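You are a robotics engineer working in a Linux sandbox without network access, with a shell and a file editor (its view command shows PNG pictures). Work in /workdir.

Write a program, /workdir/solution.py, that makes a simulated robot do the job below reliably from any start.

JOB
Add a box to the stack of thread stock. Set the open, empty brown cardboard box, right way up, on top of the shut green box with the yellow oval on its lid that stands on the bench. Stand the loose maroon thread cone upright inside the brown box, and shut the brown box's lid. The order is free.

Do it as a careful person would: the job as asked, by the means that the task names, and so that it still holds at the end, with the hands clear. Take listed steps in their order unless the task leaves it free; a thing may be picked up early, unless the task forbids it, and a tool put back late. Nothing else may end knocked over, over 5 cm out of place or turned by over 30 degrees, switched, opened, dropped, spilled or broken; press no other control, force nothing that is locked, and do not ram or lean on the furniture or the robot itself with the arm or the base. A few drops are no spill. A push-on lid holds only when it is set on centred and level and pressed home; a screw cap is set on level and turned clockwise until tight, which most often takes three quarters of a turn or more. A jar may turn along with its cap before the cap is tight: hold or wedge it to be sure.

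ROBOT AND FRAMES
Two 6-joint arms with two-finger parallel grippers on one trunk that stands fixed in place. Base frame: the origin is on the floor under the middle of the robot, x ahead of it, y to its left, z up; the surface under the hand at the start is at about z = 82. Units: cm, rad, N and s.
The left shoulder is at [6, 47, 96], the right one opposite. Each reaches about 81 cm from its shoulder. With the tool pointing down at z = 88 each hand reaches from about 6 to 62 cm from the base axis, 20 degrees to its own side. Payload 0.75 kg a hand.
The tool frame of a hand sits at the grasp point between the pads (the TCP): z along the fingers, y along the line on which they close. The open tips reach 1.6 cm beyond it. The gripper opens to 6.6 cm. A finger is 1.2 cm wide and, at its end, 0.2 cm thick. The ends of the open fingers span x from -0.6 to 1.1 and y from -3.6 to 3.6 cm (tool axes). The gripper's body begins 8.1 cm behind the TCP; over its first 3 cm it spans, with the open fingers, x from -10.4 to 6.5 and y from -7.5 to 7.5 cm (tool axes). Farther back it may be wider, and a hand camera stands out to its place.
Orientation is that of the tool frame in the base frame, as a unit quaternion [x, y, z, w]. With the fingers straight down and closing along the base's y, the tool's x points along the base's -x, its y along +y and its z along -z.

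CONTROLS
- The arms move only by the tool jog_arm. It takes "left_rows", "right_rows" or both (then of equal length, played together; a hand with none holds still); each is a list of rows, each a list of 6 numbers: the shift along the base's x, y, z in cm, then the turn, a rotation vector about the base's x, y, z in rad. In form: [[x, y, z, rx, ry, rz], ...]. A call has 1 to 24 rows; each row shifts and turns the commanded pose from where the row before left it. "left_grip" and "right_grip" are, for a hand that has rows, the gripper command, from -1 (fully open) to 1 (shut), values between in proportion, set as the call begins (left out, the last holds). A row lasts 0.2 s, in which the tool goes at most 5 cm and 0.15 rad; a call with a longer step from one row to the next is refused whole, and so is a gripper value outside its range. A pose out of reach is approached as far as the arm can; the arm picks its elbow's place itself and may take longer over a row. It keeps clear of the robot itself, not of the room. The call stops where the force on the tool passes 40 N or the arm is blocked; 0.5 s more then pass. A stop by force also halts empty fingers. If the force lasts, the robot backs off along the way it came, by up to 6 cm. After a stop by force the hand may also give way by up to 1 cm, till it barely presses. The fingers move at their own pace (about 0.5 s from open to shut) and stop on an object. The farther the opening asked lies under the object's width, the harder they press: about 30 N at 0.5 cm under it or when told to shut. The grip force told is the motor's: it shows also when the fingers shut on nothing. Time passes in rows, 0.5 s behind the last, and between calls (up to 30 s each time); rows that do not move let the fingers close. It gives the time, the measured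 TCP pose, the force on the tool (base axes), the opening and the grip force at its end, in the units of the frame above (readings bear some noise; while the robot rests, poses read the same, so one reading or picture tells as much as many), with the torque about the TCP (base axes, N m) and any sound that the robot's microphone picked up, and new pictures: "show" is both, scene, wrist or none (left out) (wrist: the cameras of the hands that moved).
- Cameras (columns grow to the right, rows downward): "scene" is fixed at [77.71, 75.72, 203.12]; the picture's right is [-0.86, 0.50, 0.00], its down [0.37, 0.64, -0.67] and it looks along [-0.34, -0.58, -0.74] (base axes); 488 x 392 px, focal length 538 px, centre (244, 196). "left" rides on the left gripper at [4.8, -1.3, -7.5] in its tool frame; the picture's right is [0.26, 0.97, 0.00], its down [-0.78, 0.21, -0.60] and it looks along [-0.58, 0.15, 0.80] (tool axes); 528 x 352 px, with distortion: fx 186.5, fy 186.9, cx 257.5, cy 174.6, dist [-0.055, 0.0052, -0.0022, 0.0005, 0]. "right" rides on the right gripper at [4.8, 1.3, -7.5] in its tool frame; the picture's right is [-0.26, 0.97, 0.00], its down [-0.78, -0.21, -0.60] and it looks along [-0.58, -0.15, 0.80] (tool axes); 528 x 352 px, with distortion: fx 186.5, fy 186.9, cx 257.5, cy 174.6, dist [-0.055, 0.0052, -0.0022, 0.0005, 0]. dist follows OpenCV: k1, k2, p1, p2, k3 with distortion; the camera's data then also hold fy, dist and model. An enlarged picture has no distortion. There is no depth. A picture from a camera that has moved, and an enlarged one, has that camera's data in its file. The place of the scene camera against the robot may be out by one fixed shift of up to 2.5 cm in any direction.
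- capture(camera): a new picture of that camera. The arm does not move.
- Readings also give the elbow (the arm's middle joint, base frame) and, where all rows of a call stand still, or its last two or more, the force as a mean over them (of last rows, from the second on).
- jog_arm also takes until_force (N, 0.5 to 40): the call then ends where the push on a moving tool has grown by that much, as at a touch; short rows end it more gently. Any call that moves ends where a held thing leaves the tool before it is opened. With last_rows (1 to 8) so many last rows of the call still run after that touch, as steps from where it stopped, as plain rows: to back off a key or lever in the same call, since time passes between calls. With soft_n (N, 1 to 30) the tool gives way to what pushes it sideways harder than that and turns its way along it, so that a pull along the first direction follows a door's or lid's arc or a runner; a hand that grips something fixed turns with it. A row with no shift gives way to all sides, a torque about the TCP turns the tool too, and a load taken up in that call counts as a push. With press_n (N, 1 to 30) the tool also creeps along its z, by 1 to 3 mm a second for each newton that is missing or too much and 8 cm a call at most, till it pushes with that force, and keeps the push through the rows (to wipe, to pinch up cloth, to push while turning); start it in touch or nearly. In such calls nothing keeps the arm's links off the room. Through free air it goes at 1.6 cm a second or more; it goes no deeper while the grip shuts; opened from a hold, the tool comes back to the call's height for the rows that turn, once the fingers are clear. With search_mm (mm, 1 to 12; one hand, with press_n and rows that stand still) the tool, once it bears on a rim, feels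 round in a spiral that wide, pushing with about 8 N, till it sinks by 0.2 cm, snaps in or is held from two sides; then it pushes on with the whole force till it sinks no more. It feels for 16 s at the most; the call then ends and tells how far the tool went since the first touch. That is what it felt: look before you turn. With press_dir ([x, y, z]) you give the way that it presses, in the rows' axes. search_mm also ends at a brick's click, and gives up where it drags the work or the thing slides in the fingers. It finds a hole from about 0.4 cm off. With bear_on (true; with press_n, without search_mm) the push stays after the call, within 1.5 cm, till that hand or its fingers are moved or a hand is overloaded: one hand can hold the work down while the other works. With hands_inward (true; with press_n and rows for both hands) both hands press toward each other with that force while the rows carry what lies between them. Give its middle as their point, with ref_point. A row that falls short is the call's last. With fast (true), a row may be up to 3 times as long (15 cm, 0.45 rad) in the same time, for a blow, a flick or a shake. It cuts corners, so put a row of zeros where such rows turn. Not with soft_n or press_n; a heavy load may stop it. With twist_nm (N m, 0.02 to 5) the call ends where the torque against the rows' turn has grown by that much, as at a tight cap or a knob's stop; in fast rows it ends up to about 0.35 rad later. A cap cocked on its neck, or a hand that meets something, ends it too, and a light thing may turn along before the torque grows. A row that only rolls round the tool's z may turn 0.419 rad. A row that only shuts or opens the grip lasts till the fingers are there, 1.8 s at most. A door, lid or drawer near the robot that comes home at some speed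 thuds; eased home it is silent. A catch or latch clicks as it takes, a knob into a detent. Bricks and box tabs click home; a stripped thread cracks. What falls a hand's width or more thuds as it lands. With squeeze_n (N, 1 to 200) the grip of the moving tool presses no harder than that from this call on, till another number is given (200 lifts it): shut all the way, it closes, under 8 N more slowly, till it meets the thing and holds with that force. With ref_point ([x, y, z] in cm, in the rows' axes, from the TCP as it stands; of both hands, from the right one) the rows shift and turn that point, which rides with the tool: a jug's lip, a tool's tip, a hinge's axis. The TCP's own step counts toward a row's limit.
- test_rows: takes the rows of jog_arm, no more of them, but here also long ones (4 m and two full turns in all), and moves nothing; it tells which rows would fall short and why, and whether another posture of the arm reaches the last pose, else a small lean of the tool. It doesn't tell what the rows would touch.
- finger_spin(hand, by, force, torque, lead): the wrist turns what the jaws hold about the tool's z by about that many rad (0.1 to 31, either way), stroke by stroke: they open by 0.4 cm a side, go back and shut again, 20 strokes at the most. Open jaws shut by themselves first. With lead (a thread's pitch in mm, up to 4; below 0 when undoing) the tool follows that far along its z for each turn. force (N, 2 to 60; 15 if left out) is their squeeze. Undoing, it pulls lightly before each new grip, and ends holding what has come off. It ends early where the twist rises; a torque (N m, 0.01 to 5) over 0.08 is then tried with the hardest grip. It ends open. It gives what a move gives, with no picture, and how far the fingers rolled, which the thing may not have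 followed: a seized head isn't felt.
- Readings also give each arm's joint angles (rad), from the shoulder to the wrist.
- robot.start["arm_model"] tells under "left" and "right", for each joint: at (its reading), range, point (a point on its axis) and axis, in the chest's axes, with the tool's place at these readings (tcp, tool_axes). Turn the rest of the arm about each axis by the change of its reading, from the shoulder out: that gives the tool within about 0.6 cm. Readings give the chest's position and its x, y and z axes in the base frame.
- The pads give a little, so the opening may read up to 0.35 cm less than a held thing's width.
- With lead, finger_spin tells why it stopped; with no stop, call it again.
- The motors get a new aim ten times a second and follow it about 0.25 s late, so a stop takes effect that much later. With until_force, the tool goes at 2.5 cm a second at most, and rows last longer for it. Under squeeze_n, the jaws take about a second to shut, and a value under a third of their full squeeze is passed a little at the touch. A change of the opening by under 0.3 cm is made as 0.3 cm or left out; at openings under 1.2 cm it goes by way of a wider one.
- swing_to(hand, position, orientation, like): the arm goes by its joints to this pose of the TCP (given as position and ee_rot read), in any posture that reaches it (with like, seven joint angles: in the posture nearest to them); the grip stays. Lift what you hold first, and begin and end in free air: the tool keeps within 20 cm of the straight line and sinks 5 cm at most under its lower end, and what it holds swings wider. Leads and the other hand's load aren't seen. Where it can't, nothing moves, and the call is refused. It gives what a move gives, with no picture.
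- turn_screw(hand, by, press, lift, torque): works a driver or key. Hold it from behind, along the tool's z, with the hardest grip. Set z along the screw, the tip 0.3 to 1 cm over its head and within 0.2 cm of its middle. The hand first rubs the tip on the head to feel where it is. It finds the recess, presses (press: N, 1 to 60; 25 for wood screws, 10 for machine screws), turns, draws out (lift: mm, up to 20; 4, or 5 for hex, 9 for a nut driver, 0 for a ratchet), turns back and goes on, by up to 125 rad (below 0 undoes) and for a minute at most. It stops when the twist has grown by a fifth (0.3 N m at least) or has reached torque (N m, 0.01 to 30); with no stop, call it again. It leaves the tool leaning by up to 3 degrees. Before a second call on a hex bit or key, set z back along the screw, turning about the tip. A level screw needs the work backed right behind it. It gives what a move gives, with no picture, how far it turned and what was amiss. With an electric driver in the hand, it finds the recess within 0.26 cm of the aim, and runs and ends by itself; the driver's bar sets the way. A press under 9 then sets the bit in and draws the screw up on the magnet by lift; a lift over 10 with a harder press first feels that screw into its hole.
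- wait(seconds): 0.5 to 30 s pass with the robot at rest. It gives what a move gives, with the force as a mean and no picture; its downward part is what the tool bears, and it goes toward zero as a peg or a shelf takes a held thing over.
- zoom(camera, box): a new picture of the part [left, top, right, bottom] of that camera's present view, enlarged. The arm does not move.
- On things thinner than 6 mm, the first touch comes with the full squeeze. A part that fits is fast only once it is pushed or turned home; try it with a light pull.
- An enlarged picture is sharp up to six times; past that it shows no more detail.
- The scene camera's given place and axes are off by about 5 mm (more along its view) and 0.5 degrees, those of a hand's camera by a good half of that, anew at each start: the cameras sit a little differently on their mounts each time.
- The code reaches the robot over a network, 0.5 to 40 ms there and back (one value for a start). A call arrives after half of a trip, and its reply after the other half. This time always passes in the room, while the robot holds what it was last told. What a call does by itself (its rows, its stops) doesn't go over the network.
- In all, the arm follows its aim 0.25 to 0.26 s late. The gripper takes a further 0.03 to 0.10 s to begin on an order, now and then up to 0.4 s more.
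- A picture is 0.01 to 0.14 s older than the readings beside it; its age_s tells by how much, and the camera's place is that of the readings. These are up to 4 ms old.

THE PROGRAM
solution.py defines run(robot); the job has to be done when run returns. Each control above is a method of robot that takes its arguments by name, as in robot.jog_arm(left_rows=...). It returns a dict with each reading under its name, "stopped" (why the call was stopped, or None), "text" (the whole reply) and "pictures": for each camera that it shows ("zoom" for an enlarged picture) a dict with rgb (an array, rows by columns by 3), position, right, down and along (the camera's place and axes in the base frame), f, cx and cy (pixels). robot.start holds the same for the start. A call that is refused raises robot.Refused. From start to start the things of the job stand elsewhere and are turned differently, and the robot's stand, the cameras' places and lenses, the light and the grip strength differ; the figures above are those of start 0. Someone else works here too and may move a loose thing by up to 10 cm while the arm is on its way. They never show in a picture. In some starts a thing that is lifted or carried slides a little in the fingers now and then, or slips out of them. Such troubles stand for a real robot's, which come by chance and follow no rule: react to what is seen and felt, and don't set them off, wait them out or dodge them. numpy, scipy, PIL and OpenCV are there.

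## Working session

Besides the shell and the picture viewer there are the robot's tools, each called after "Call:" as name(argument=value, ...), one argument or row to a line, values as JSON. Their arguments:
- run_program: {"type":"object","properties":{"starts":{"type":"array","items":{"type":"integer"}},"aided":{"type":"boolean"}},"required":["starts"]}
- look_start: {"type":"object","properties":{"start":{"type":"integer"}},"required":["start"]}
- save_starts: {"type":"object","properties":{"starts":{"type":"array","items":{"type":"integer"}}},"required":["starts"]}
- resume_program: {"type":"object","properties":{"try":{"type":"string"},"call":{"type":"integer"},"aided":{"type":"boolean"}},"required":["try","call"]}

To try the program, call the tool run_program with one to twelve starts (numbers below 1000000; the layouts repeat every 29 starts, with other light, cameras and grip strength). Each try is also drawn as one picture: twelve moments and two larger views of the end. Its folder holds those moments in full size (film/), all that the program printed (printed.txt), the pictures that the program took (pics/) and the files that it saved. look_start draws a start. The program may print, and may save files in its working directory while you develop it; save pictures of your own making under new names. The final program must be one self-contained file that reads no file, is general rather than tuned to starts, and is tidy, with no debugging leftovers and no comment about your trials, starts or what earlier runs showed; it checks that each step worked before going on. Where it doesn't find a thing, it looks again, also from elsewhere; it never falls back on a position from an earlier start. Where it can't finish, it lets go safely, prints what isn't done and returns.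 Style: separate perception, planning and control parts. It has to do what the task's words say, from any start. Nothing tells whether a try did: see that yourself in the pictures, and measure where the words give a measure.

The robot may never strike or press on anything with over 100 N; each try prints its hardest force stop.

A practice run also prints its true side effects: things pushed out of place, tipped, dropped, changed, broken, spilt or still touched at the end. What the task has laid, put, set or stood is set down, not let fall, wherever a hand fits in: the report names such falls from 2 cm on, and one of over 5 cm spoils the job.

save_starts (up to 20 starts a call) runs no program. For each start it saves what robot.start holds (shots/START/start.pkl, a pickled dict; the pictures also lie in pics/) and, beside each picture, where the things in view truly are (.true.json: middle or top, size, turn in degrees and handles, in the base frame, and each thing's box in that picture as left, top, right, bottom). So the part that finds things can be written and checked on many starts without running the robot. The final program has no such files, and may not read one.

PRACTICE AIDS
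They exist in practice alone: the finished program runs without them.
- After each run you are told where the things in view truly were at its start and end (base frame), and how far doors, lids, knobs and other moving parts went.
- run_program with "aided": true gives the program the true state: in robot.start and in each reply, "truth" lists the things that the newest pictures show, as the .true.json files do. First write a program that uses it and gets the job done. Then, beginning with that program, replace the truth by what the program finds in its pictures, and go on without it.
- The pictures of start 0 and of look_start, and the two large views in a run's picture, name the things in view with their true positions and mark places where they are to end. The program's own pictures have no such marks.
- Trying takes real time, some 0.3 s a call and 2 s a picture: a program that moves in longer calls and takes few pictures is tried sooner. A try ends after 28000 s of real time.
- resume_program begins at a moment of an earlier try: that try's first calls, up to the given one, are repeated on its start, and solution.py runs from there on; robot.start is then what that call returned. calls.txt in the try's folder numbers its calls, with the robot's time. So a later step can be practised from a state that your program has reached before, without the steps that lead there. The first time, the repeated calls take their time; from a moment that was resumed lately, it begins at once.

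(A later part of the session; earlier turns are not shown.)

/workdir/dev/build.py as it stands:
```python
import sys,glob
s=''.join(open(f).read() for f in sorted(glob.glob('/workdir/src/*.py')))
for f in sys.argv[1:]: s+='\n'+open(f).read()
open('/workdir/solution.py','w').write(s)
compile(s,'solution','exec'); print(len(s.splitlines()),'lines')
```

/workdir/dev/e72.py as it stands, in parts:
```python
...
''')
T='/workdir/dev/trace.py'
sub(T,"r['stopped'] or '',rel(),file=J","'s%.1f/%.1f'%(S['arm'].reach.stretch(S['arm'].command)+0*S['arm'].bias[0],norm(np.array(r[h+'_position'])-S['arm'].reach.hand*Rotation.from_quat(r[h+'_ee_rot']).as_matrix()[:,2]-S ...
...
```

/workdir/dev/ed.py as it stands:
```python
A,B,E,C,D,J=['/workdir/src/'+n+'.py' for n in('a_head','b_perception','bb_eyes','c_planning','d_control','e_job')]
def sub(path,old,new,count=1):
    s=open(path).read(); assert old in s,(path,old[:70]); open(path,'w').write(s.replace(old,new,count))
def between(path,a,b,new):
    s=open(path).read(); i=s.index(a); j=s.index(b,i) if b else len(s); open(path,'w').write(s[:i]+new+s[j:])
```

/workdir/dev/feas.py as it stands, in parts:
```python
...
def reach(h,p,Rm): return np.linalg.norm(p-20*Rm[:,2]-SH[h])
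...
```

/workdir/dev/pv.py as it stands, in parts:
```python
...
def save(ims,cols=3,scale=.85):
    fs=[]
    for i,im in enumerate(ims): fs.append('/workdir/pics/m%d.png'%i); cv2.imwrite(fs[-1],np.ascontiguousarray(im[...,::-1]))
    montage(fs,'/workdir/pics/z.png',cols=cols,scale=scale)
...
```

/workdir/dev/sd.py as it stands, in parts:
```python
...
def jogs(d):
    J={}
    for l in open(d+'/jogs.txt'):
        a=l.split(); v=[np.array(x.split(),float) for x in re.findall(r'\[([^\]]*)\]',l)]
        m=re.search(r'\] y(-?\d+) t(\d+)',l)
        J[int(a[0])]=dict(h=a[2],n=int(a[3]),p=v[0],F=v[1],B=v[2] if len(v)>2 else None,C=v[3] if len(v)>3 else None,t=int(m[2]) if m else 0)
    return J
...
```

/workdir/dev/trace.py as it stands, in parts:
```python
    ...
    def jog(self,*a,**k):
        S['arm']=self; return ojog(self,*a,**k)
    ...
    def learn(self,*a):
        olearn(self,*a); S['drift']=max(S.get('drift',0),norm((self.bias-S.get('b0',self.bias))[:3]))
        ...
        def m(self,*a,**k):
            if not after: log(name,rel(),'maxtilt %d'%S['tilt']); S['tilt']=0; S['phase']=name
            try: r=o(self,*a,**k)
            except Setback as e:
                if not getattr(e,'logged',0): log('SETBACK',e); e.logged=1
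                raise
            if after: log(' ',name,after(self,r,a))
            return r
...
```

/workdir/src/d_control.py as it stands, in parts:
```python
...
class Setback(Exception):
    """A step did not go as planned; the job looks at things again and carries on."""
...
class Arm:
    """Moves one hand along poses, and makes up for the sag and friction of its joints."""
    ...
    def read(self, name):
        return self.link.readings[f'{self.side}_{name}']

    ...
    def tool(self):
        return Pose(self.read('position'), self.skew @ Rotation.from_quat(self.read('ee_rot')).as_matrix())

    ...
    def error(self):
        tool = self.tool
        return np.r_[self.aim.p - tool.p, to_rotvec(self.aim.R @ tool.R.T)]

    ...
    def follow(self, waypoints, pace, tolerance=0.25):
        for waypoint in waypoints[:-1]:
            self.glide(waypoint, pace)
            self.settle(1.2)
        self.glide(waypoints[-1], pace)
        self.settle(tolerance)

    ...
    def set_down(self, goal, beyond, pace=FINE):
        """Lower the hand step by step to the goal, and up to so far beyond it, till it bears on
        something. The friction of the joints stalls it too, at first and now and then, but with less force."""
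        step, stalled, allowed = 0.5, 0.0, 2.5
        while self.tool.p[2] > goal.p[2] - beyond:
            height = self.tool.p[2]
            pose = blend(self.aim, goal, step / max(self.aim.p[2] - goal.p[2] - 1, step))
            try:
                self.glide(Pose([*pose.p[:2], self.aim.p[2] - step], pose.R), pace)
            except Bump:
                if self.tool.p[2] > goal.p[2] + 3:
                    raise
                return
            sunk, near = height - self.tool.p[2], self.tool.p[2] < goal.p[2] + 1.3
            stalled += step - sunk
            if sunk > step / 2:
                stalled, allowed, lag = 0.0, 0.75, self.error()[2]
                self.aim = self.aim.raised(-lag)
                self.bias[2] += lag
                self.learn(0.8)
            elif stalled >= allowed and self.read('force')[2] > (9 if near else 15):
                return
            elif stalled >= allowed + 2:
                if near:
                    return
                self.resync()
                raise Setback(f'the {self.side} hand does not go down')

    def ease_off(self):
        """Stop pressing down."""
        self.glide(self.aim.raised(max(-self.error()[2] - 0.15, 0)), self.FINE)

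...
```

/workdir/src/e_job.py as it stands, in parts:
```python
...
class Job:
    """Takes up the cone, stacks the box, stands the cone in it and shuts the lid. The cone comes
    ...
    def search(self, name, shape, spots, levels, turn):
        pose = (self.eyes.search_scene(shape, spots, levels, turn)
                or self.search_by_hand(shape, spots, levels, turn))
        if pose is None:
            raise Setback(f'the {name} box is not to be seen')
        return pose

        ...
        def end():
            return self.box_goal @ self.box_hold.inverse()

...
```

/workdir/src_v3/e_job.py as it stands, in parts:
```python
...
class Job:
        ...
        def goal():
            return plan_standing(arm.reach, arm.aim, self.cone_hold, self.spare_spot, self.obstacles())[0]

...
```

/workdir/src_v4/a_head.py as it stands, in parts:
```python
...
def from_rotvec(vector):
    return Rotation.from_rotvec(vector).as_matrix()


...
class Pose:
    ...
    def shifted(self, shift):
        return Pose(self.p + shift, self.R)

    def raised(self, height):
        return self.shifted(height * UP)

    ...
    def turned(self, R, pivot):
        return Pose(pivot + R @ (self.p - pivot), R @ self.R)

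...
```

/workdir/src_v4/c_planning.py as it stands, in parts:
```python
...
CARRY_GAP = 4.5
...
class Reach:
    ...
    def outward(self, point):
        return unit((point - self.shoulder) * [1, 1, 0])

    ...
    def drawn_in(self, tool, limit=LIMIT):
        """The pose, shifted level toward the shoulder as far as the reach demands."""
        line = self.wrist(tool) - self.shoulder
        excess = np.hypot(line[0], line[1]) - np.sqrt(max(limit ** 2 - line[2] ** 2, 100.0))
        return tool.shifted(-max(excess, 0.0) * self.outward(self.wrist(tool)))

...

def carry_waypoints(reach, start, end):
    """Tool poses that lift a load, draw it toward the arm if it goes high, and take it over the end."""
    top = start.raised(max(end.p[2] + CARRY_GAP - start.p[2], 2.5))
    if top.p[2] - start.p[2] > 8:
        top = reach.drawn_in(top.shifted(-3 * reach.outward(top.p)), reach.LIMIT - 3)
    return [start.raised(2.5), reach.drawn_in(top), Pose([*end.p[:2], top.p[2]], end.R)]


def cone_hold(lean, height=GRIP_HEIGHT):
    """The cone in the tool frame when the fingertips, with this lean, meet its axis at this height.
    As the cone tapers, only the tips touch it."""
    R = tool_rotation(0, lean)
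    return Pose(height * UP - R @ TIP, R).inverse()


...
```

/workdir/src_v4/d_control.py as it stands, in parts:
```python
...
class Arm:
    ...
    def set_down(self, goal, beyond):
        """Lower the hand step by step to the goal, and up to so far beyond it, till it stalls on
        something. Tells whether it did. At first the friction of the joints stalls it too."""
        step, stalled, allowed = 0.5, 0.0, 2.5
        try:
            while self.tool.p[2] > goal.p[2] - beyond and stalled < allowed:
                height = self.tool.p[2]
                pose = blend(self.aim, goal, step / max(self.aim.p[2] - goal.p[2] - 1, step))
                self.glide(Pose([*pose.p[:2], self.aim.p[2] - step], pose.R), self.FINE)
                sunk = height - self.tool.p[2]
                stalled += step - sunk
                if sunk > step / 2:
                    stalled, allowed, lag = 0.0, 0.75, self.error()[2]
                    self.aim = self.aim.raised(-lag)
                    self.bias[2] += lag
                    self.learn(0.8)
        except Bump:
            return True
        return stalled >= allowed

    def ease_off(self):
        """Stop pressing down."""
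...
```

```bash
cd /workdir; python dev/sd.py put_box 025; grep -n -E "put_box|set_down|SETBACK|B scene|skew" runs/025_start3/trace.txt | sed -n '8,30p' | cut -c1-140; p(){ echo "-- $1"; awk -v a=$2 -v b=$3 '$1>=a && $1<=b' runs/$1/jogs.txt | sed -E 's/C\/B.*//' | cut -c1-120; }; n=$(grep SETBACK runs/025_start3/trace.txt | head -1 | awk '{print $1}'); p 025_start3 $((n-18)) $((n+4))
```

```text
5:3  0.4 L36 | 1.8/6   1.5/5   0.9/6   0.5/7   0.2/8   0.1/11  0.0/15  t0
5:3  1.5 L64 | 0.5/7   0.3/10  0.4/10  0.4/12  0.4/12  0.4/14  0.5/16  t3
5:3 -0.0 L62 | 2.3/-5  2.4/6   2.0/6   1.0/4   0.3/8   0.2/9   0.3/12  t1
5:45  0.2 L14 | 2.5/6   1.8/6   1.1/7   0.4/7   -0.0/8   0.1/12  0.1/14  t1
5:60 -0.1 L26 | 1.9/3   1.8/6   1.2/6   0.8/5   0.2/6   0.1/9   0.0/15  t0
5:60  1.1 L51 | 1.3/4   0.7/4   0.5/-2  0.6/5   0.2/6   0.1/1   0.1/11  t0
5:60 -0.1 L51 | 2.1/5   1.6/6   0.8/4   0.4/5   -0.0/9   -0.0/10  -0.0/12  t0
5:61 -0.0 L36 | 1.7/6   1.3/6   0.7/6   0.3/8   0.2/10  0.0/12  0.0/17  t0
5:61  0.2 L55 | 2.8/2   2.4/6   1.3/6   0.8/4   0.4/8   0.3/12  0.2/13  t2
5:61 -0.0 L55 | 1.9/2   1.5/6   0.6/-5  0.4/5   0.1/9   -0.0/13  0.1/14  t0
37: 48 put_box B/G[ 28.2  15.1 -11.8] y-40 t0 C/B[-31.3 -50.3   3.3] t2 L110 maxtilt 0
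38: 67   set_down True at 0.4 stretch 42.1 lean 36
43: 77   fit21 B scene 0.41/96 s0 t0.3 d[-0.   0.1 -0. ] err[0.2 0.1 0. ] y-2 t*0 
48: 80       -> right err [ 0.6  0.1 -0. ] y-1 skew [-1.7 -0.9  2. ]
50: 84       -> right err [ 0.6 -0.2 -0. ] y-1 skew [ 0.5 -2.1  2. ]
53: 92 put_box B/G[ 23.5   0.4 -11.8] y11 t0 C/B[-51.4   6.2   3.1] t2 L110 maxtilt 0
54:100   fit24 B scene 0.50/117 s4 t2.0 d[-0.2  1.7 -0.5] err[-0.3  2.1  2.2] y1 t*0 
56:113 SETBACK the right hand does not go down
58:113 put_box B/G[ 1.8 -2.2  0.2] y0 t1 C/B[-29.9  -1.1  -8.9] t2 L110 maxtilt 0
59:120   fit26 B scene 0.44/108 s2 t2.4 d[-0.4  0.3 -0.9] err[-0.4  2.6  1.1] y-1 t*3 
61:137 SETBACK the right hand does not go down
63:137 put_box B/G[ 2.3 -1.8  0.5] y2 t3 C/B[-30.4  -0.4  -9.2] t2 L110 maxtilt 0
64:143   fit28 B scene 0.48/96 s2 t3.5 d[ 0.3 -1.7  0.1] err[-0.2  1.3  1.3] y-2 t*3 
66:155   set_down True at 1.5 stretch 55.1 lean 64
68:158   fit30 B scene 0.55/105 s1 t0.2 d[ 0.3 -1.1 -0. ] err[0.  0.3 0. ] y-2 t*0 
71:169   set_down True at -0.0 stretch 56.4 lean 62
73:172   fit32 B scene 0.58/122 s0 t0.2 d[ 0.1 -0.1 -0. ] err[0.1 0.3 0. ] y-1 t*0 
77:181   fit35 B scene 0.55/132 s0 t0.2 d[ 0.1 -0.  -0. ] err[0.2 0.3 0. ] y-1 t*0 
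82:187       -> left err [ 0.2 -0.   0. ] y-0 skew [-1.7 -0.9 -0.7]
86:190       -> left err [ 0.  -0.1 -0.2] y-0 skew [-1.9 -0.7 -1. ]
89:197       -> left err [ 0.1 -0.2 -0.3] y-0 skew [-2.1 -0.8 -1.1]
90:214   set_down True at -0.4 stretch 51.6 lean 9
95:234       -> left err [ 0.5  0.5 -0.2] y-0 skew [-1.2 -0.7 -1.1]
-- 025_start3
95 120s right 9 [ 34.4 -10.3 106.4] [ 1.8  3.1 -9.2] 0.19 s43.5/43.1  B/G[25.7 -0.8  2.9] y11 t2 
96 125s right 18 [ 33.   16.4 107.5] [-16.1 -27.1  -9.4] 0.19 s58.9/58.8  B/G[ 0.7 -1.8  3.3] y1 t1 
97 125s right 1 [ 32.6  16.5 105. ] [5.6 7.9 0.2] 0.19 s58.4/58.4  B/G[ 0.9 -2.5  0.4] y1 t1 
98 126s right 1 [ 32.4  16.5 104.7] [ 9.7 18.  -1.7] 0.19 s58.4/58.3  B/G[ 0.9 -2.6  0.2] y1 t1 
99 127s right 1 [ 32.4  16.3 106.1] [ 0.4  3.6 -8.4] 0.19 s58.4/58.3  B/G[ 0.9 -2.6  1.6] y1 t0 
101 128s right 2 [ 33.   15.8 107.2] [16.6 29.   5.4] 0.19 s57.8/57.9  B/G[ 1.6 -2.1  2.6] y-1 t2 
102 129s right 1 [ 33.3  15.5 107. ] [17.7 27.7  4.2] 0.19 s57.5/57.5  B/G[ 1.9 -1.9  2.3] y-1 t2 
103 130s right 1 [ 33.3  15.5 106.6] [16.1 27.   4.2] 0.19 s57.3/57.4  B/G[ 1.9 -1.9  1.9] y-1 t2 
104 130s right 1 [ 33.3  15.5 106. ] [16.6 28.3  3.5] 0.19 s57.2/57.1  B/G[ 2.  -1.9  1.3] y-1 t2 
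105 131s right 1 [ 33.4  15.5 105.5] [16.2 26.7  3.6] 0.19 s57.0/56.9  B/G[ 1.9 -1.9  0.9] y-1 t2 
106 132s right 1 [ 33.1  15.5 105. ] [17.6 25.6  4. ] 0.19 s56.9/56.8  B/G[ 1.9 -2.   0.3] y-1 t2 
107 132s right 1 [ 33.1  15.5 104.7] [15.5 26.2  3.7] 0.19 s56.8/56.7  B/G[ 1.8 -2.   0.2] y-1 t2 
108 133s right 1 [ 33.1  15.5 104.7] [16.  23.6  5.1] 0.19 s56.6/56.5  B/G[ 1.8 -2.   0.2] y-1 t2 
109 134s right 1 [ 33.1  15.5 104.7] [14.9 22.9  6.5] 0.19 s56.4/56.4  B/G[ 1.8 -2.   0.2] y-1 t2 
110 135s right 1 [ 33.1  15.5 104.7] [13.7 21.2  7.3] 0.19 s56.2/56.2  B/G[ 1.8 -2.   0.2] y-1 t2 
111 135s right 1 [ 33.   15.5 104.6] [14.6 22.8  7.9] 0.19 s56.0/56.0  B/G[ 1.8 -2.1  0.2] y-1 t2 
112 136s right 1 [ 33.   15.5 104.5] [12.6 22.1  8.2] 0.19 s55.8/55.9  B/G[ 1.7 -2.1  0.2] y0 t1 
113 137s right 1 [ 32.9  15.5 104.4] [13.6 20.4  9.8] 0.19 s55.7/55.7  B/G[ 1.8 -2.2  0.2] y0 t1 
114 138s right 2 [ 32.8  15.3 105.6] [ -7.9 -11.5  -6.2] 0.19 s56.6/56.3  B/G[ 2.2 -2.3  1.3] y-1 t1 
115 138s right 1 [ 32.9  15.6 107.4] [ -9.9 -16.7  -6.3] 0.19 s56.9/56.8  B/G[ 1.8 -2.1  3.1] y-1 t1 
116 139s right 1 [ 32.9  15.5 107.5] [-10.9 -16.9  -6.2] 0.19 s57.0/56.8  B/G[ 1.8 -2.2  3.2] y-1 t1 
117 140s right 1 [ 33.   15.6 108.2] [-14.3 -23.3  -8.3] 0.19 s57.9/57.7  B/G[ 2.  -2.1  3.7] y-1 t2 
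```

```bash
cd /workdir; cat > dev/st.py <<'E'
import glob,re,sys,numpy as np
for d in sorted(sum((glob.glob(f'/workdir/runs/{r}_start*') for r in sys.argv[1:]),[])):
    T=open(d+'/trace.txt').read().splitlines(); P=[(int(m[1]),m[2]) for l in T for m in [re.match(r' *(\d+) ([a-zA-Z_]+) .*maxtilt',l)] if m]
    o={}
    for l in open(d+'/jogs.txt'):
        n=int(l.split()[0]); m=re.search(r' s([\d.]+)/([\d.]+)',l); ph=[p for k,p in P if k<n][-1:] or ['']
        key=l.split()[2][0]+':'+ph[0]; c,r=float(m[1]),float(m[2])
        if c>58.2: a=o.setdefault(key,[0,0,0]); a[0]=max(a[0],c); a[1]=max(a[1],r); a[2]+=1
    print(d.split('/')[-1],o)
E
python dev/st.py 025
```

```text
025_start3 {'r:put_box': [58.9, 58.8, 6]}
025_start45 {'r:put_box': [59.0, 59.3, 1]}
025_start60 {'l:put_cone': [58.4, 58.3, 7]}
025_start61 {'r:put_box': [58.7, 58.6, 6]}
```

```bash
cd /workdir; cat > dev/slide.py <<'E'
import sys; sys.path.insert(0,'/workdir/dev')
from sd import *
for d in sorted(sum((glob.glob(f'/workdir/runs/{r}_start*') for r in sys.argv[1:]),[])):
    L=open(d+'/jogs.txt').read().splitlines(); J=jogs(d); segs=[]; cur=None
    for l in L:
        a=l.split(); n=int(a[0])
        if a[2]!='right': continue
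        w=float(re.search(r'\] ([\d.]+) ',l[l.index(']')+1:])[1]); j=J[n]
        if .08<w<1:
            if cur is None: cur=[]; segs.append(cur)
            cur.append(j['p'][2]-j['B'][2])
        else: cur=None
    print(d.split('/')[-1][2:].replace('_start',':'),' | '.join(' '.join('%.1f'%(x-s[0]) for x in s[2:6]+s[-1:]) for s in segs))
E
python dev/slide.py 021 023 024 025; head -c 700 runs/024_start61/calls.txt; sed -n '106,108p' runs/024_start61/calls.txt | cut -c1-300
```

```text
1:11 0.0 0.0 0.3 0.3 0.2 | -0.2 -0.2 0.0 0.3 0.2
1:15 0.4 0.6 0.3 0.3 -0.2
1:17 0.0 0.1 0.1 0.0 0.2 | -0.1 -0.1 1.4 1.7 1.4
1:18 0.2 0.1 -0.2 -0.1 -0.2
1:20 -0.1 0.1 0.0 -0.4 -0.5
1:21 0.0 0.1 0.1 0.0 0.0 | -0.1 -0.1 -0.6 -0.9 -1.0
1:26 0.2 0.3 0.2 0.4 0.1 | 0.1 0.2 0.0 -0.1 -0.3
1:7 0.2 0.2 0.6 0.7 -0.0
3:103 0.0 0.4 0.8 0.4 -1.9 | 0.2 0.1 0.2 0.2 0.0
3:40 0.0 -0.0 0.2 0.1 -0.0 | -0.1 -0.1 0.1 0.3 0.2
3:41 0.1 0.1 -0.3 -0.2 -0.4
3:42 -0.0 0.0 0.5 0.5 0.4 | 0.0 0.0 0.8 1.0 0.7
3:43 0.0 0.9 1.9 2.0 1.7 | 0.0 -0.1 0.0 0.0 -0.1
3:44 0.6 0.7 0.5 0.5 0.1
3:45 0.0 0.0 1.1 1.9 1.3 | -0.1 -0.0 -0.0 0.0 -0.1
3:46 0.2 0.5 0.5 0.1 -0.2 | -0.1 -0.1 -0.1 -0.1 0.0
3:47 0.2 0.3 -0.1 -0.1 -0.3
3:48 0.1 0.1 -0.2 -0.3 -0.3 | 0.1 0.1 0.0 0.0 -0.1
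3:49 0.0 0.1 -0.1 -0.7 -0.5
3:50 0.0 0.0 0.3 0.5 0.4 | 1.0 0.3 0.9 1.0 0.3 | -0.1 -0.0 -0.0 -0.0 -0.3
4:51 0.1 0.2 0.1 0.0 0.0 | 0.0 -0.1 0.0 -0.1 0.0
4:52 -0.1 0.0 0.0 0.0 -0.1 | 0.1 0.4 0.2 -0.3 -0.6 | 0.0 -0.1 0.0 0.0 -0.3
4:53 0.6 0.7 1.3 1.5 0.8 | 0.8 0.4 0.5 0.5 0.2
4:54 0.0 -0.1 -0.7 -1.2 -1.2
4:55 0.3 0.3 0.2 0.3 -0.4
4:56 0.1 0.2 0.2 0.1 0.4 | 0.3 0.3 0.2 0.3 0.0
4:57 0.4 0.5 0.5 0.6 0.5 | 0.1 0.2 0.1 0.6 0.1
4:58 -0.2 0.0 0.3 0.0 -0.6
4:59 0.0 -0.0 -0.1 -0.1 -0.3 | 0.1 0.9 2.0 1.8 1.2 | 0.1 0.1 -0.0 -0.0 0.0
4:60 0.1 0.1 0.5 0.5 0.4 | 0.2 0.3 1.1 1.6 1.1 | 0.2 0.1 0.3 0.3 0.1
4:61 0.7 0.3 0.0 -0.1 -0.3 | 0.5 0.9 0.9 1.1 0.8 | 0.1 0.1 0.0 0.0 -0.2
4:62 0.0 0.0 -0.6 -1.7 -1.9 | 0.0 0.1 -0.1 -0.1 0.0
5:3 0.1 0.1 0.1 0.1 0.1 | 0.6 1.7 2.4 2.8 2.2 | -0.2 -0.1 -0.1 -0.2 -0.2
5:45 0.0 0.0 0.4 1.3 0.7
5:60 0.2 0.1 0.1 0.1 0.0 | 0.3 0.3 1.2 1.9 1.1 | -0.1 -0.1 0.0 -0.1 -0.1
5:61 0.1 0.2 0.2 -0.3 -0.4 | 0.3 0.5 0.5 0.6 0.4 | -0.1 -0.0 -0.0 -0.0 -0.1
1 4.2 s jog_arm
2 6.4 s jog_arm
3 6.4 s zoom
4 7.8 s zoom
5 8.2 s zoom
6 10.4 s zoom
7 13.1 s zoom
8 16.1 s jog_arm
9 16.1 s capture
10 17.6 s jog_arm
11 20.1 s jog_arm
12 20.1 s capture
13 24.6 s jog_arm
14 24.6 s capture
15 26.0 s jog_arm
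16 26.7 s jog_arm
17 26.7 s capture
18 27.8 s jog_arm
19 28.7 s jog_arm
20 29.6 s jog_arm
21 30.5 s jog_arm
22 30.5 s capture
23 31.4 s jog_arm
24 32.1 s jog_arm
25 32.1 s capture
26 34.1 s jog_arm
27 35.0 s jog_arm
28 36.0 s jog_arm
29 39.5 s jog_arm
30 42.8 s jog_arm
31 45.5 s jog_arm
32 46.3 s jog_arm
33 46.3 s zoom
34 46.4 s zoom
35 47.4 s jog_arm
36 52.8 s jog_arm
37 52.8 s capture
38 54.5 s jog_arm
39 55.3 s jog_arm
40 56.0 s jog_arm
41 56.0 s captu106 127.9 s jog_arm
107 128.6 s jog_arm
108 129.3 s jog_arm
```

```bash
cd /workdir; ls runs/025_start3/pics | tr '\n' ' ' | cut -c1-900; awk '$1>=90 && $1<=96' runs/025_start3/jogs.txt | cut -c1-130
```

```text
000_left.json 000_left.png 000_right.json 000_right.png 000_scene.json 000_scene.png 004_zoom.json 004_zoom.png 005_zoom.json 005_zoom.png 006_zoom.json 006_zoom.png 007_zoom.json 007_zoom.png 008_zoom.json 008_zoom.png 011_left.json 011_left.png 015_left.json 015_left.png 018_left.json 018_left.png 021_left.json 021_left.png 027_left.json 027_left.png 030_left.json 030_left.png 041_zoom.json 041_zoom.png 042_zoom.json 042_zoom.png 046_right.json 046_right.png 049_right.json 049_right.png 092_zoom.json 092_zoom.png 093_zoom.json 093_zoom.png 097_right.json 097_right.png 101_right.json 101_right.png 120_zoom.json 120_zoom.png 142_zoom.json 142_zoom.png 167_zoom.json 167_zoom.png 183_zoom.json 183_zoom.png 198_zoom.json 198_zoom.png 208_zoom.json 208_zoom.png 209_zoom.json 209_zoom.png 216_left.json 216_left.png 219_left.json 219_left.png 227_left.json 227_left.png 267_left.json 267_left.p
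90 115s right 1 [35.7 -8.4 90.8] [1.4 0.3 6.4] 4.19 s40.0/39.7  B/G[ 23.6   0.1 -11.8] y11 t0 C/B[-51.4   6.5   3.1] t2 L110
91 116s right 1 [35.6 -8.5 90. ] [-4.8 -3.   3.5] 4.19 s39.9/39.8  B/G[ 23.6   0.1 -11.8] y11 t0 C/B[-51.4   6.5   3.1] t2 L110
92 116s right 1 [35.6 -8.5 90. ] [4.7 0.7 4.9] 0.19 s39.9/39.7  B/G[ 23.5   0.4 -11.8] y11 t0 C/B[-51.4   6.2   3.1] t2 L110
93 118s right 2 [35.4 -8.6 90.7] [ 0.1  2.  -9.4] 0.19 s40.3/39.9  B/G[ 23.7   0.1 -11.4] y11 t2 C/B[-51.5   6.5   2.7] t2 L110
94 118s right 1 [35.6 -8.5 92.5] [  0.9   0.8 -10.3] 0.19 s40.6/40.1  B/G[23.5  0.4 -9.9] y11 t2 C/B[-51.4   6.2   1.2] t2 L110
95 120s right 9 [ 34.4 -10.3 106.4] [ 1.8  3.1 -9.2] 0.19 s43.5/43.1  B/G[25.7 -0.8  2.9] y11 t2 C/B[-53.3   7.8 -11.6] t2 L110
96 125s right 18 [ 33.   16.4 107.5] [-16.1 -27.1  -9.4] 0.19 s58.9/58.8  B/G[ 0.7 -1.8  3.3] y1 t1 C/B[-28.8  -1.  -12. ] t2 L110
```

```bash
cd /workdir; python - <<'E'
from PIL import Image
a=[Image.open(f'runs/025_start3/pics/{n}_zoom.png') for n in (120,167)]
print(a[0].size)
w,h=a[0].size; im=Image.new('RGB',(2*w,h)); [im.paste(x,(i*w,0)) for i,x in enumerate(a)]
im=im.resize((1200,int(1200*h/(2*w)))); im.save('pics/z.png')
E
```

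```text
(488, 392)
```

View /workdir/pics/z.png

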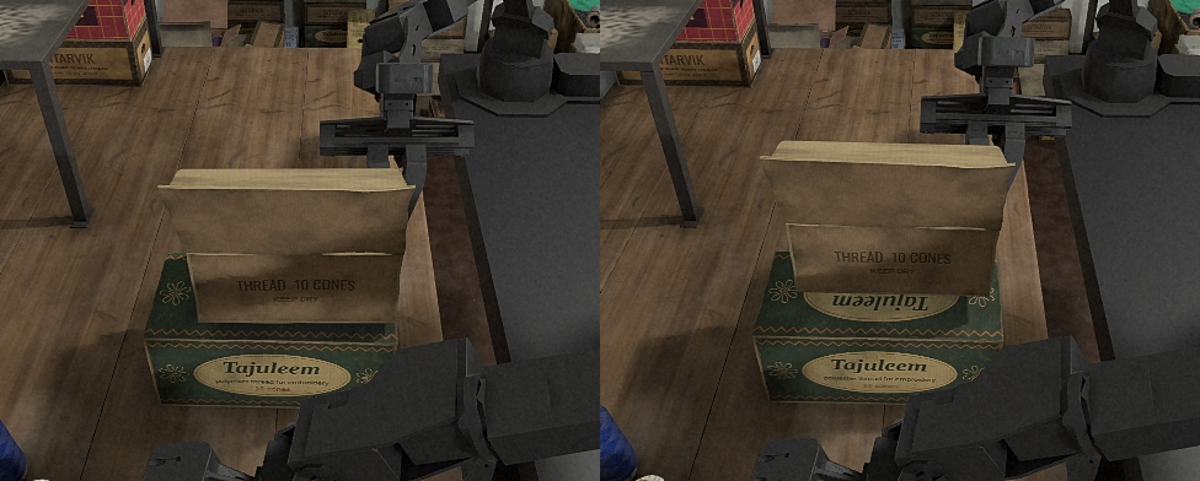

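```bash
cd /workdir/dev; cat > e73.py <<'E'
from ed import *
between(D,"            sunk, near = height","    def ease_off",'''            sunk = height - self.tool.p[2]
            stalled += step - sunk
            firm, longer = (9, 2.0) if self.tool.p[2] < goal.p[2] + 1.3 else (14, 3.5)
            if sunk > step / 2:
                stalled, allowed, lag = 0.0, 0.75, self.error()[2]
                self.aim = self.aim.raised(-lag)
                self.bias[2] += lag
                self.learn(0.8)
            elif stalled >= allowed + longer * (self.read('force')[2] < firm):
                return

''')
sub(D,'''The friction of the joints stalls it too, at first and now and then, but with less force."""''','''The friction of the joints stalls it too, most of all at first, so a stall with
        little force has to last longer, and longer still if the goal is far below."""''')
between(C,"def carry_waypoints","def cone_hold",'''def carry_waypoints(reach, start, end):
    """Tool poses that lift a load, draw it toward the arm if it goes high, and take it over the end."""
    over = end.raised(max(start.p[2] + 2.5 - end.p[2], CARRY_GAP))
    top = start.raised(over.p[2] - start.p[2])
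    if top.p[2] - start.p[2] > 8:
        top = reach.drawn_in(top.raised(2).shifted(-3 * reach.outward(top.p)), reach.LIMIT - 3)
    return [start.raised(2.5), reach.drawn_in(top), over]


''')
E
python e73.py; cd ..; cat > dev/x_dropbox.py <<'E'
# dev fault test: open the pinch once at the top of the lift
_of=Arm.follow; _st={'n':0}
def _follow(self,w,pace,tolerance=0.25):
    if self.side=='right' and len(w)==3 and 0.08<self.opening<1 and not _st['n'] and w[1].p[2]-w[0].p[2]>8:
        _st['n']=1
        _of(self,w[:2],pace,1.2)
        self.link.jog(right_rows=[[0.0]*6],right_grip=0.6); self.link.jog(right_rows=[[0.0]*6],right_grip=1.0)
        raise Setback('the right arm stopped: test drop')
    return _of(self,w,pace,tolerance)
Arm.follow=_follow
E
python dev/build.py dev/x_dropbox.py dev/trace.py
```

```text
2002 lines
```

Call:
run_program(
  starts=[3,51,53,58],
  aided=true,
)

```text
start 3: the program ran to its end; ended at 350 s after 278 calls; force stops 0; side effects: none; picture: runs/026_start3/film.png
truly, at the start (base frame, cm): old empty box middle [60.0, -13.1, 86.8], turned -130.0 degrees; top of the Tajuleem box of red thread top [45.0, 15.0, 93.8], turned -90.0 degrees; thread cone middle [46.7, 25.8, 86.4], turned 41.0 degrees; lid middle [65.2, -6.8, 98.0], turned to 110.0 degrees (shut 0.0, open 130.0); lid middle [45.0, 14.4, 93.6], turned to -0.0 degrees (shut 0.0, open 130.0); Tajuleem box of red thread middle [45.0, 15.0, 87.7], turned -90.0 degrees
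truly, at the end (base frame, cm): old empty box middle [45.1, 14.6, 98.6], turned -90.0 degrees; thread cone middle [43.4, 13.5, 98.5], turned 59.0 degrees; lid middle [45.1, 14.1, 103.6], turned to -0.0 degrees (shut 0.0, open 130.0); index card middle [55.5, 63.5, 82.1], turned -90.0 degrees
truly, parts that move: lid turns from 0 (shut) to 130 (open) degrees: 110 at the start, 110 to 110 on the way, 110 at the end; lid turns from 0 (shut) to 130 (open) degrees: -0 at the start, -0 to -0 on the way, -0 at the end; lid turns from 0 (shut) to 130 (open) degrees: 110 at the start, -0 to 110.9 on the way, -0 at the end; sample drawer slides from 0 (shut) to 320 (open) mm: 0 at the start, 0 to 0 on the way, 0 at the end; stationery drawer slides from 0 (shut) to 320 (open) mm: 0 at the start, 0 to 0 on the way, 0 at the end; lid turns from 0 (shut) to 130 (open) degrees: 110 at the start, 110 to 110 on the way, 110 at the end; lid turns from 0 (shut) to 130 (open) degrees: 110 at the start, 110 to 110 on the way, 110 at the end; lid turns from 0 (shut) to 130 (open) degrees: 110 at the start, 110 to 110 on the way, 110 at the end
Setback: the right arm stopped: test drop
Done.

start 51: the program ran to its end; ended at 263 s after 228 calls; force stops 0; side effects: none; picture: runs/026_start51/film.png
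truly, at the start (base frame, cm): old empty box middle [51.2, -23.2, 86.8], turned -105.0 degrees; top of the Tajuleem box of red thread top [40.0, 0.0, 93.8], turned -90.0 degrees; thread cone middle [44.5, 13.2, 86.4], turned 162.0 degrees; heap box top [51.2, -23.2, 82.3], turned -105.0 degrees; lid middle [53.4, -15.3, 98.0], turned to 110.0 degrees (shut 0.0, open 130.0); lid middle [40.0, -0.6, 93.6], turned to -0.0 degrees (shut 0.0, open 130.0); Tajuleem box of red thread middle [40.0, 0.0, 87.7], turned -90.0 degrees; thread cone middle [59.0, 22.0, 87.4], turned 20.0 degrees
truly, at the end (base frame, cm): old empty box middle [41.2, 0.7, 98.6], turned -88.0 degrees; thread cone middle [39.2, 0.0, 98.5], turned 150.0 degrees; heap box top [41.2, 0.7, 94.1], turned -88.0 degrees; lid middle [41.2, 0.1, 103.6], turned to -0.0 degrees (shut 0.0, open 130.0); index card middle [50.5, 48.5, 82.1], turned -90.0 degrees; rubber stamp middle [51.0, 33.0, 85.9], turned -90.0 degrees; nail brush middle [52.0, 64.0, 83.7], turned -90.0 degrees; fresh shade label middle [59.5, 48.5, 82.2], turned -90.0 degrees; label backing card middle [59.5, 48.5, 82.1], turned -180.0 degrees; shop scale tare button middle [64.6, 56.0, 88.4], slid to -0.0 (shut 0.0, open 0.2); spent cardboard core middle [51.0, 75.0, 87.4], turned 180.0 degrees; stationery drawer middle [39.6, -48.0, 70.2], slid to 0.0 (shut 0.0, open 32.0); thread cone middle [74.0, -46.6, 113.8], turned -90.0 degrees; thread cone middle [74.0, -51.4, 113.8], turned -53.0 degrees
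truly, parts that move: lid turns from 0 (shut) to 130 (open) degrees: 110 at the start, 110 to 110 on the way, 110 at the end; lid turns from 0 (shut) to 130 (open) degrees: -0 at the start, -0 to -0 on the way, -0 at the end; shop scale tare button slides from 0 (shut) to 2 (open) mm: -0 at the start, -0 to -0 on the way, -0 at the end; supplies drawer slides from 0 (shut) to 320 (open) mm: 0 at the start, 0 to 0 on the way, 0 at the end; lid turns from 0 (shut) to 130 (open) degrees: 110 at the start, -0 to 115.5 on the way, -0 at the end; stationery drawer slides from 0 (shut) to 320 (open) mm: 0 at the start, 0 to 0 on the way, 0 at the end; sample drawer slides from 0 (shut) to 320 (open) mm: 0 at the start, 0 to 0 on the way, 0 at the end; lid turns from 0 (shut) to 130 (open) degrees: 110.3 at the start, 110.3 to 110.3 on the way, 110.3 at the end
Setback: the right arm stopped: test drop
Done.

start 53: the program ran to its end; ended at 221 s after 138 calls; force stops 0; side effects: heap box tipped; heap box was dropped, not set down; picture: runs/026_start53/film.png
truly, at the start (base frame, cm): old empty box middle [62.7, -22.1, 86.8], turned -107.0 degrees; top of the Tajuleem box of red thread top [50.0, 10.0, 93.8], turned -90.0 degrees; thread cone middle [41.3, 34.1, 86.4], turned 21.0 degrees; heap box top [62.7, -22.1, 82.3], turned -107.0 degrees; lid middle [65.1, -14.3, 98.0], turned to 110.0 degrees (shut 0.0, open 130.0); thread cone middle [40.0, 12.7, 87.7], turned -90.0 degrees; lid middle [50.0, 9.4, 93.6], turned to -0.0 degrees (shut 0.0, open 130.0); Tajuleem box of red thread middle [50.0, 10.0, 87.7], turned -90.0 degrees
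truly, at the end (base frame, cm): old empty box middle [61.0, -16.3, 88.7], turned -103.0 degrees; top of the Tajuleem box of red thread top [50.0, 10.0, 93.8], turned -90.0 degrees; thread cone middle [46.9, 39.4, 86.4], turned 27.0 degrees; heap box top [60.0, -20.6, 88.0], turned -103.0 degrees; lid middle [63.7, -4.2, 82.9], turned to 105.7 degrees (shut 0.0, open 130.0); rubber stamp middle [61.0, 43.0, 85.9], turned -90.0 degrees; index card middle [60.5, 58.5, 82.1], turned -90.0 degrees
truly, parts that move: lid turns from 0 (shut) to 130 (open) degrees: 110 at the start, 110 to 110 on the way, 110 at the end; lid turns from 0 (shut) to 130 (open) degrees: -0 at the start, -0 to -0 on the way, -0 at the end; lid turns from 0 (shut) to 130 (open) degrees: 110 at the start, 105.7 to 110 on the way, 105.7 at the end; sample drawer slides from 0 (shut) to 320 (open) mm: 0 at the start, 0 to 0 on the way, 0 at the end; supplies drawer slides from 0 (shut) to 320 (open) mm: 0 at the start, 0 to 0 on the way, 0 at the end; stationery drawer slides from 0 (shut) to 320 (open) mm: 0 at the start, 0 to 0 on the way, 0 at the end; lid turns from 0 (shut) to 130 (open) degrees: 110 at the start, 110 to 110 on the way, 110 at the end; lid turns from 0 (shut) to 130 (open) degrees: 110 at the start, 110 to 110 on the way, 110 at the end
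Setback: the right arm stopped: test drop
Setback: the brown box is not to be seen
Setback: the brown box is not to be seen
Setback: the brown box is not to be seen
Setback: the brown box is not to be seen
Not done: the brown box is not squarely on the green box; the cone does not stand in the brown box; the lid is not shut.

start 58: the program ran to its end; ended at 327 s after 276 calls; force stops 0; side effects: none; picture: runs/026_start58/film.png
truly, at the start (base frame, cm): old empty box middle [48.6, -29.2, 86.8], turned 114.0 degrees; top of the Tajuleem box of red thread top [45.0, 5.0, 93.8], turned -90.0 degrees; thread cone middle [37.8, 23.2, 86.4], turned 59.0 degrees; heap box top [48.6, -29.2, 82.3], turned 114.0 degrees; lid middle [52.0, -36.6, 98.0], turned to 110.0 degrees (shut 0.0, open 130.0); rubber stamp middle [56.0, 38.0, 85.9], turned -90.0 degrees; index card middle [55.5, 53.5, 82.1], turned -90.0 degrees; fresh shade label middle [64.5, 53.5, 82.2], turned -90.0 degrees; label backing card middle [64.5, 53.5, 82.1], turned -180.0 degrees; nail brush middle [57.0, 69.0, 83.7], turned -90.0 degrees; thread cone middle [64.0, 27.0, 87.4], turned 20.0 degrees; shop scale tare button middle [69.6, 61.0, 88.4], slid to -0.0 (shut 0.0, open 0.2); ink pad middle [71.0, 41.0, 82.8], turned -90.0 degrees; lid middle [45.0, 4.4, 93.6], turned to -0.0 degrees (shut 0.0, open 130.0)
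truly, at the end (base frame, cm): old empty box middle [45.1, 5.5, 98.6], turned -90.0 degrees; thread cone middle [43.0, 4.0, 98.5], turned 35.0 degrees; lid middle [45.1, 5.0, 103.6], turned to -0.0 degrees (shut 0.0, open 130.0); rubber stamp middle [56.0, 38.0, 85.9], turned -90.0 degrees; index card middle [55.5, 53.5, 82.1], turned -90.0 degrees; nail brush middle [57.0, 69.0, 83.7], turned -90.0 degrees; stationery drawer middle [44.6, -43.0, 70.2], slid to 0.0 (shut 0.0, open 32.0)
truly, parts that move: lid turns from 0 (shut) to 130 (open) degrees: 110 at the start, 110 to 110 on the way, 110 at the end; shop scale tare button slides from 0 (shut) to 2 (open) mm: -0 at the start, -0 to -0 on the way, -0 at the end; lid turns from 0 (shut) to 130 (open) degrees: -0 at the start, -0 to -0 on the way, -0 at the end; lid turns from 0 (shut) to 130 (open) degrees: 110 at the start, -0 to 112.7 on the way, -0 at the end; stationery drawer slides from 0 (shut) to 320 (open) mm: 0 at the start, 0 to 0 on the way, 0 at the end; sample drawer slides from 0 (shut) to 320 (open) mm: 0 at the start, 0 to 0 on the way, 0 at the end; supplies drawer slides from 0 (shut) to 320 (open) mm: 0 at the start, 0 to 0 on the way, 0 at the end; lid turns from 0 (shut) to 130 (open) degrees: 110.9 at the start, 110.9 to 110.9 on the way, 110.9 at the end
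Setback: the right arm stopped: test drop
Done.
```

```bash
cd /workdir; python dev/sd.py put_box 026; cat > dev/x_dropcone.py <<'E'
# dev fault test: let the cone fall once, tilted, from some height
_oa=Job.hold_cone_aside; _st={'n':0}
def _aside(self):
    _oa(self)
    if not _st['n']:
        _st['n']=1; arm=self.left
        rng=np.random.default_rng(int(abs(self.green.p[0]*1000+self.box.p[1]*777)))
        p=arm.aim.raised(5).shifted([rng.uniform(-5,3),rng.uniform(-10,0),0])
        a=rng.uniform(0,360); R=from_rotvec(0.45*np.array([np.cos(np.radians(a)),np.sin(np.radians(a)),0]))
        arm.follow([arm.reach.drawn_in(p.turned(R,p.p))],Arm.CARRY,1)
        arm.link.jog(left_rows=[[0.0]*6]*3,left_grip=-1.0); arm.link.jog(left_rows=[[0.0]*6],left_grip=1.0)
        raise Setback('test drop')
Job.hold_cone_aside=_aside
E
python dev/build.py dev/x_dropcone.py dev/trace.py
```

```text
6:3  0.6 L36 | 1.9/5   1.5/5   1.0/6   0.5/6   0.2/9   0.1/11  0.0/15  t0
6:3  0.4 L58 | 0.7/3   0.3/-4  0.4/-0  0.1/7   -0.0/5   -0.0/8   -0.0/11  t0
6:51  0.1 L27 | 1.9/7   1.3/7   0.8/7   0.4/6   -0.0/15  -0.0/16  -0.0/19  t0
6:58 -0.9 L11 | 1.3/4   1.0/6   0.6/8   0.3/8   0.1/9   0.0/18  0.0/21  t0
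6:58 -0.2 L40 | 1.6/5   1.1/5   0.7/6   0.5/6   0.1/6   -0.0/8   -0.0/12  t0
2005 lines
```

Call:
run_program(
  starts=[51,53,55,58],
  aided=true,
)

```text
start 51: the program ran to its end; ended at 376 s after 316 calls; force stops 0; side effects: none; picture: runs/027_start51/film.png
truly, at the start (base frame, cm): old empty box middle [51.2, -23.2, 86.8], turned -105.0 degrees; top of the Tajuleem box of red thread top [40.0, 0.0, 93.8], turned -90.0 degrees; thread cone middle [44.5, 13.2, 86.4], turned 162.0 degrees; heap box top [51.2, -23.2, 82.3], turned -105.0 degrees; lid middle [53.4, -15.3, 98.0], turned to 110.0 degrees (shut 0.0, open 130.0); lid middle [40.0, -0.6, 93.6], turned to -0.0 degrees (shut 0.0, open 130.0); Tajuleem box of red thread middle [40.0, 0.0, 87.7], turned -90.0 degrees; thread cone middle [59.0, 22.0, 87.4], turned 20.0 degrees
truly, at the end (base frame, cm): old empty box middle [41.2, 0.7, 98.6], turned -85.0 degrees; top of the Tajuleem box of red thread top [40.0, 0.1, 93.8], turned -90.0 degrees; thread cone middle [38.0, -1.4, 98.5], turned 147.0 degrees; heap box top [41.2, 0.7, 94.1], turned -85.0 degrees; lid middle [41.3, 0.2, 103.6], turned to -0.0 degrees (shut 0.0, open 130.0); index card middle [50.5, 48.5, 82.1], turned -90.0 degrees; rubber stamp middle [51.0, 33.0, 85.9], turned -90.0 degrees; nail brush middle [52.0, 64.0, 83.7], turned -90.0 degrees; fresh shade label middle [59.5, 48.5, 82.2], turned -90.0 degrees; label backing card middle [59.5, 48.5, 82.1], turned -180.0 degrees; spent cardboard core middle [51.0, 75.0, 87.4], turned 180.0 degrees; stationery drawer middle [39.6, -48.0, 70.2], slid to 0.0 (shut 0.0, open 32.0); thread cone middle [74.0, -46.6, 113.8], turned -90.0 degrees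; thread cone middle [74.0, -51.4, 113.8], turned -53.0 degrees
truly, parts that move: lid turns from 0 (shut) to 130 (open) degrees: 110 at the start, 110 to 110 on the way, 110 at the end; lid turns from 0 (shut) to 130 (open) degrees: -0 at the start, -0 to -0 on the way, -0 at the end; shop scale tare button slides from 0 (shut) to 2 (open) mm: -0 at the start, -0 to -0 on the way, -0 at the end; supplies drawer slides from 0 (shut) to 320 (open) mm: 0 at the start, 0 to 0 on the way, 0 at the end; lid turns from 0 (shut) to 130 (open) degrees: 110 at the start, -0 to 110.6 on the way, -0 at the end; stationery drawer slides from 0 (shut) to 320 (open) mm: 0 at the start, 0 to 0 on the way, 0 at the end; sample drawer slides from 0 (shut) to 320 (open) mm: 0 at the start, 0 to 0 on the way, 0 at the end; lid turns from 0 (shut) to 130 (open) degrees: 110.4 at the start, 110.4 to 110.4 on the way, 110.4 at the end
Setback: test drop
Setback: the cone is no longer where it was
Done.

start 53: the program ran to its end; ended at 387 s after 315 calls; force stops 0; side effects: none; picture: runs/027_start53/film.png
truly, at the start (base frame, cm): old empty box middle [62.7, -22.1, 86.8], turned -107.0 degrees; top of the Tajuleem box of red thread top [50.0, 10.0, 93.8], turned -90.0 degrees; thread cone middle [41.3, 34.1, 86.4], turned 21.0 degrees; heap box top [62.7, -22.1, 82.3], turned -107.0 degrees; lid middle [65.1, -14.3, 98.0], turned to 110.0 degrees (shut 0.0, open 130.0); thread cone middle [40.0, 12.7, 87.7], turned -90.0 degrees; lid middle [50.0, 9.4, 93.6], turned to -0.0 degrees (shut 0.0, open 130.0); Tajuleem box of red thread middle [50.0, 10.0, 87.7], turned -90.0 degrees
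truly, at the end (base frame, cm): old empty box middle [49.1, 10.8, 98.6], turned -93.0 degrees; thread cone middle [46.1, 10.4, 98.5], turned -28.0 degrees; lid middle [49.1, 10.3, 103.6], turned to -0.0 degrees (shut 0.0, open 130.0); rubber stamp middle [61.0, 43.0, 85.9], turned -90.0 degrees; index card middle [60.5, 58.5, 82.1], turned -90.0 degrees
truly, parts that move: lid turns from 0 (shut) to 130 (open) degrees: 110 at the start, 110 to 110 on the way, 110 at the end; lid turns from 0 (shut) to 130 (open) degrees: -0 at the start, -0 to -0 on the way, -0 at the end; lid turns from 0 (shut) to 130 (open) degrees: 110 at the start, -0 to 110.2 on the way, -0 at the end; sample drawer slides from 0 (shut) to 320 (open) mm: 0 at the start, 0 to 0 on the way, 0 at the end; supplies drawer slides from 0 (shut) to 320 (open) mm: 0 at the start, 0 to 0 on the way, 0 at the end; shop scale tare button slides from 0 (shut) to 2 (open) mm: -0 at the start, -0 to -0 on the way, -0 at the end; lid turns from 0 (shut) to 130 (open) degrees: 110 at the start, 110 to 110 on the way, 110 at the end; lid turns from 0 (shut) to 130 (open) degrees: 110 at the start, 110 to 110 on the way, 110 at the end
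Setback: test drop
Setback: the cone does not stay in its place
Done.

start 55: the program ran to its end; ended at 424 s after 351 calls; force stops 0; side effects: none; picture: runs/027_start55/film.png
truly, at the start (base frame, cm): old empty box middle [56.8, -23.1, 86.8], turned -129.0 degrees; top of the Tajuleem box of red thread top [50.0, 0.0, 93.8], turned -90.0 degrees; thread cone middle [35.9, 17.3, 86.4], turned -84.0 degrees; heap box top [56.8, -23.1, 82.3], turned -129.0 degrees; lid middle [61.9, -16.8, 98.0], turned to 110.0 degrees (shut 0.0, open 130.0); thread cone middle [40.0, -2.4, 87.7], turned -53.0 degrees; lid middle [50.0, -0.6, 93.6], turned to -0.0 degrees (shut 0.0, open 130.0); thread cone middle [40.0, 2.7, 87.7], turned -90.0 degrees; Tajuleem box of red thread middle [50.0, 0.0, 87.7], turned -90.0 degrees
truly, at the end (base frame, cm): old empty box middle [49.9, 0.7, 98.6], turned -90.0 degrees; top of the Tajuleem box of red thread top [50.0, 0.1, 93.8], turned -90.0 degrees; thread cone middle [49.0, -1.2, 98.5], turned -83.0 degrees; heap box top [49.9, 0.7, 94.1], turned -90.0 degrees; lid middle [49.9, 0.2, 103.6], turned to -0.0 degrees (shut 0.0, open 130.0); index card middle [60.5, 48.5, 82.1], turned -90.0 degrees; rubber stamp middle [61.0, 33.0, 85.9], turned -90.0 degrees
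truly, parts that move: lid turns from 0 (shut) to 130 (open) degrees: 110 at the start, 110 to 110 on the way, 110 at the end; lid turns from 0 (shut) to 130 (open) degrees: -0 at the start, -0 to -0 on the way, -0 at the end; lid turns from 0 (shut) to 130 (open) degrees: 110 at the start, -0 to 115.3 on the way, -0 at the end; sample drawer slides from 0 (shut) to 320 (open) mm: 0 at the start, 0 to 0 on the way, 0 at the end; shop scale tare button slides from 0 (shut) to 2 (open) mm: -0 at the start, -0 to -0 on the way, -0 at the end; supplies drawer slides from 0 (shut) to 320 (open) mm: 0 at the start, 0 to 0 on the way, 0 at the end; lid turns from 0 (shut) to 130 (open) degrees: 110.1 at the start, 110.1 to 110.1 on the way, 110.1 at the end; lid turns from 0 (shut) to 130 (open) degrees: 110.1 at the start, 110.1 to 110.1 on the way, 110.1 at the end
Setback: test drop
Setback: the cone is no longer where it was
Setback: the cone is no longer where it was
Done.

start 58: the program ran to its end; ended at 489 s after 403 calls; force stops 0; side effects: none; picture: runs/027_start58/film.png
truly, at the start (base frame, cm): old empty box middle [48.6, -29.2, 86.8], turned 114.0 degrees; top of the Tajuleem box of red thread top [45.0, 5.0, 93.8], turned -90.0 degrees; thread cone middle [37.8, 23.2, 86.4], turned 59.0 degrees; heap box top [48.6, -29.2, 82.3], turned 114.0 degrees; lid middle [52.0, -36.6, 98.0], turned to 110.0 degrees (shut 0.0, open 130.0); rubber stamp middle [56.0, 38.0, 85.9], turned -90.0 degrees; index card middle [55.5, 53.5, 82.1], turned -90.0 degrees; fresh shade label middle [64.5, 53.5, 82.2], turned -90.0 degrees; label backing card middle [64.5, 53.5, 82.1], turned -180.0 degrees; nail brush middle [57.0, 69.0, 83.7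], turned -90.0 degrees; thread cone middle [64.0, 27.0, 87.4], turned 20.0 degrees; shop scale tare button middle [69.6, 61.0, 88.4], slid to -0.0 (shut 0.0, open 0.2); ink pad middle [71.0, 41.0, 82.8], turned -90.0 degrees; lid middle [45.0, 4.4, 93.6], turned to -0.0 degrees (shut 0.0, open 130.0)
truly, at the end (base frame, cm): old empty box middle [45.2, 5.7, 98.6], turned -90.0 degrees; thread cone middle [43.0, 4.1, 98.5], turned -61.0 degrees; lid middle [45.2, 5.1, 103.6], turned to -0.0 degrees (shut 0.0, open 130.0); rubber stamp middle [56.0, 38.0, 85.9], turned -90.0 degrees; index card middle [55.5, 53.5, 82.1], turned -90.0 degrees; stationery drawer middle [44.6, -43.0, 70.2], slid to 0.0 (shut 0.0, open 32.0); nail brush middle [57.0, 69.0, 83.7], turned -90.0 degrees
truly, parts that move: lid turns from 0 (shut) to 130 (open) degrees: 110 at the start, 110 to 110 on the way, 110 at the end; shop scale tare button slides from 0 (shut) to 2 (open) mm: -0 at the start, -0 to -0 on the way, -0 at the end; lid turns from 0 (shut) to 130 (open) degrees: -0 at the start, -0 to -0 on the way, -0 at the end; lid turns from 0 (shut) to 130 (open) degrees: 110 at the start, -0 to 111.5 on the way, -0 at the end; stationery drawer slides from 0 (shut) to 320 (open) mm: 0 at the start, 0 to 0 on the way, 0 at the end; sample drawer slides from 0 (shut) to 320 (open) mm: 0 at the start, 0 to 0 on the way, 0 at the end; supplies drawer slides from 0 (shut) to 320 (open) mm: 0 at the start, 0 to 0 on the way, 0 at the end; lid turns from 0 (shut) to 130 (open) degrees: 111.2 at the start, 111.2 to 111.2 on the way, 111.2 at the end
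Setback: test drop
Setback: the cone is not between the fingers
Setback: the cone is not between the fingers
Setback: the cone is not between the fingers
Done.
```

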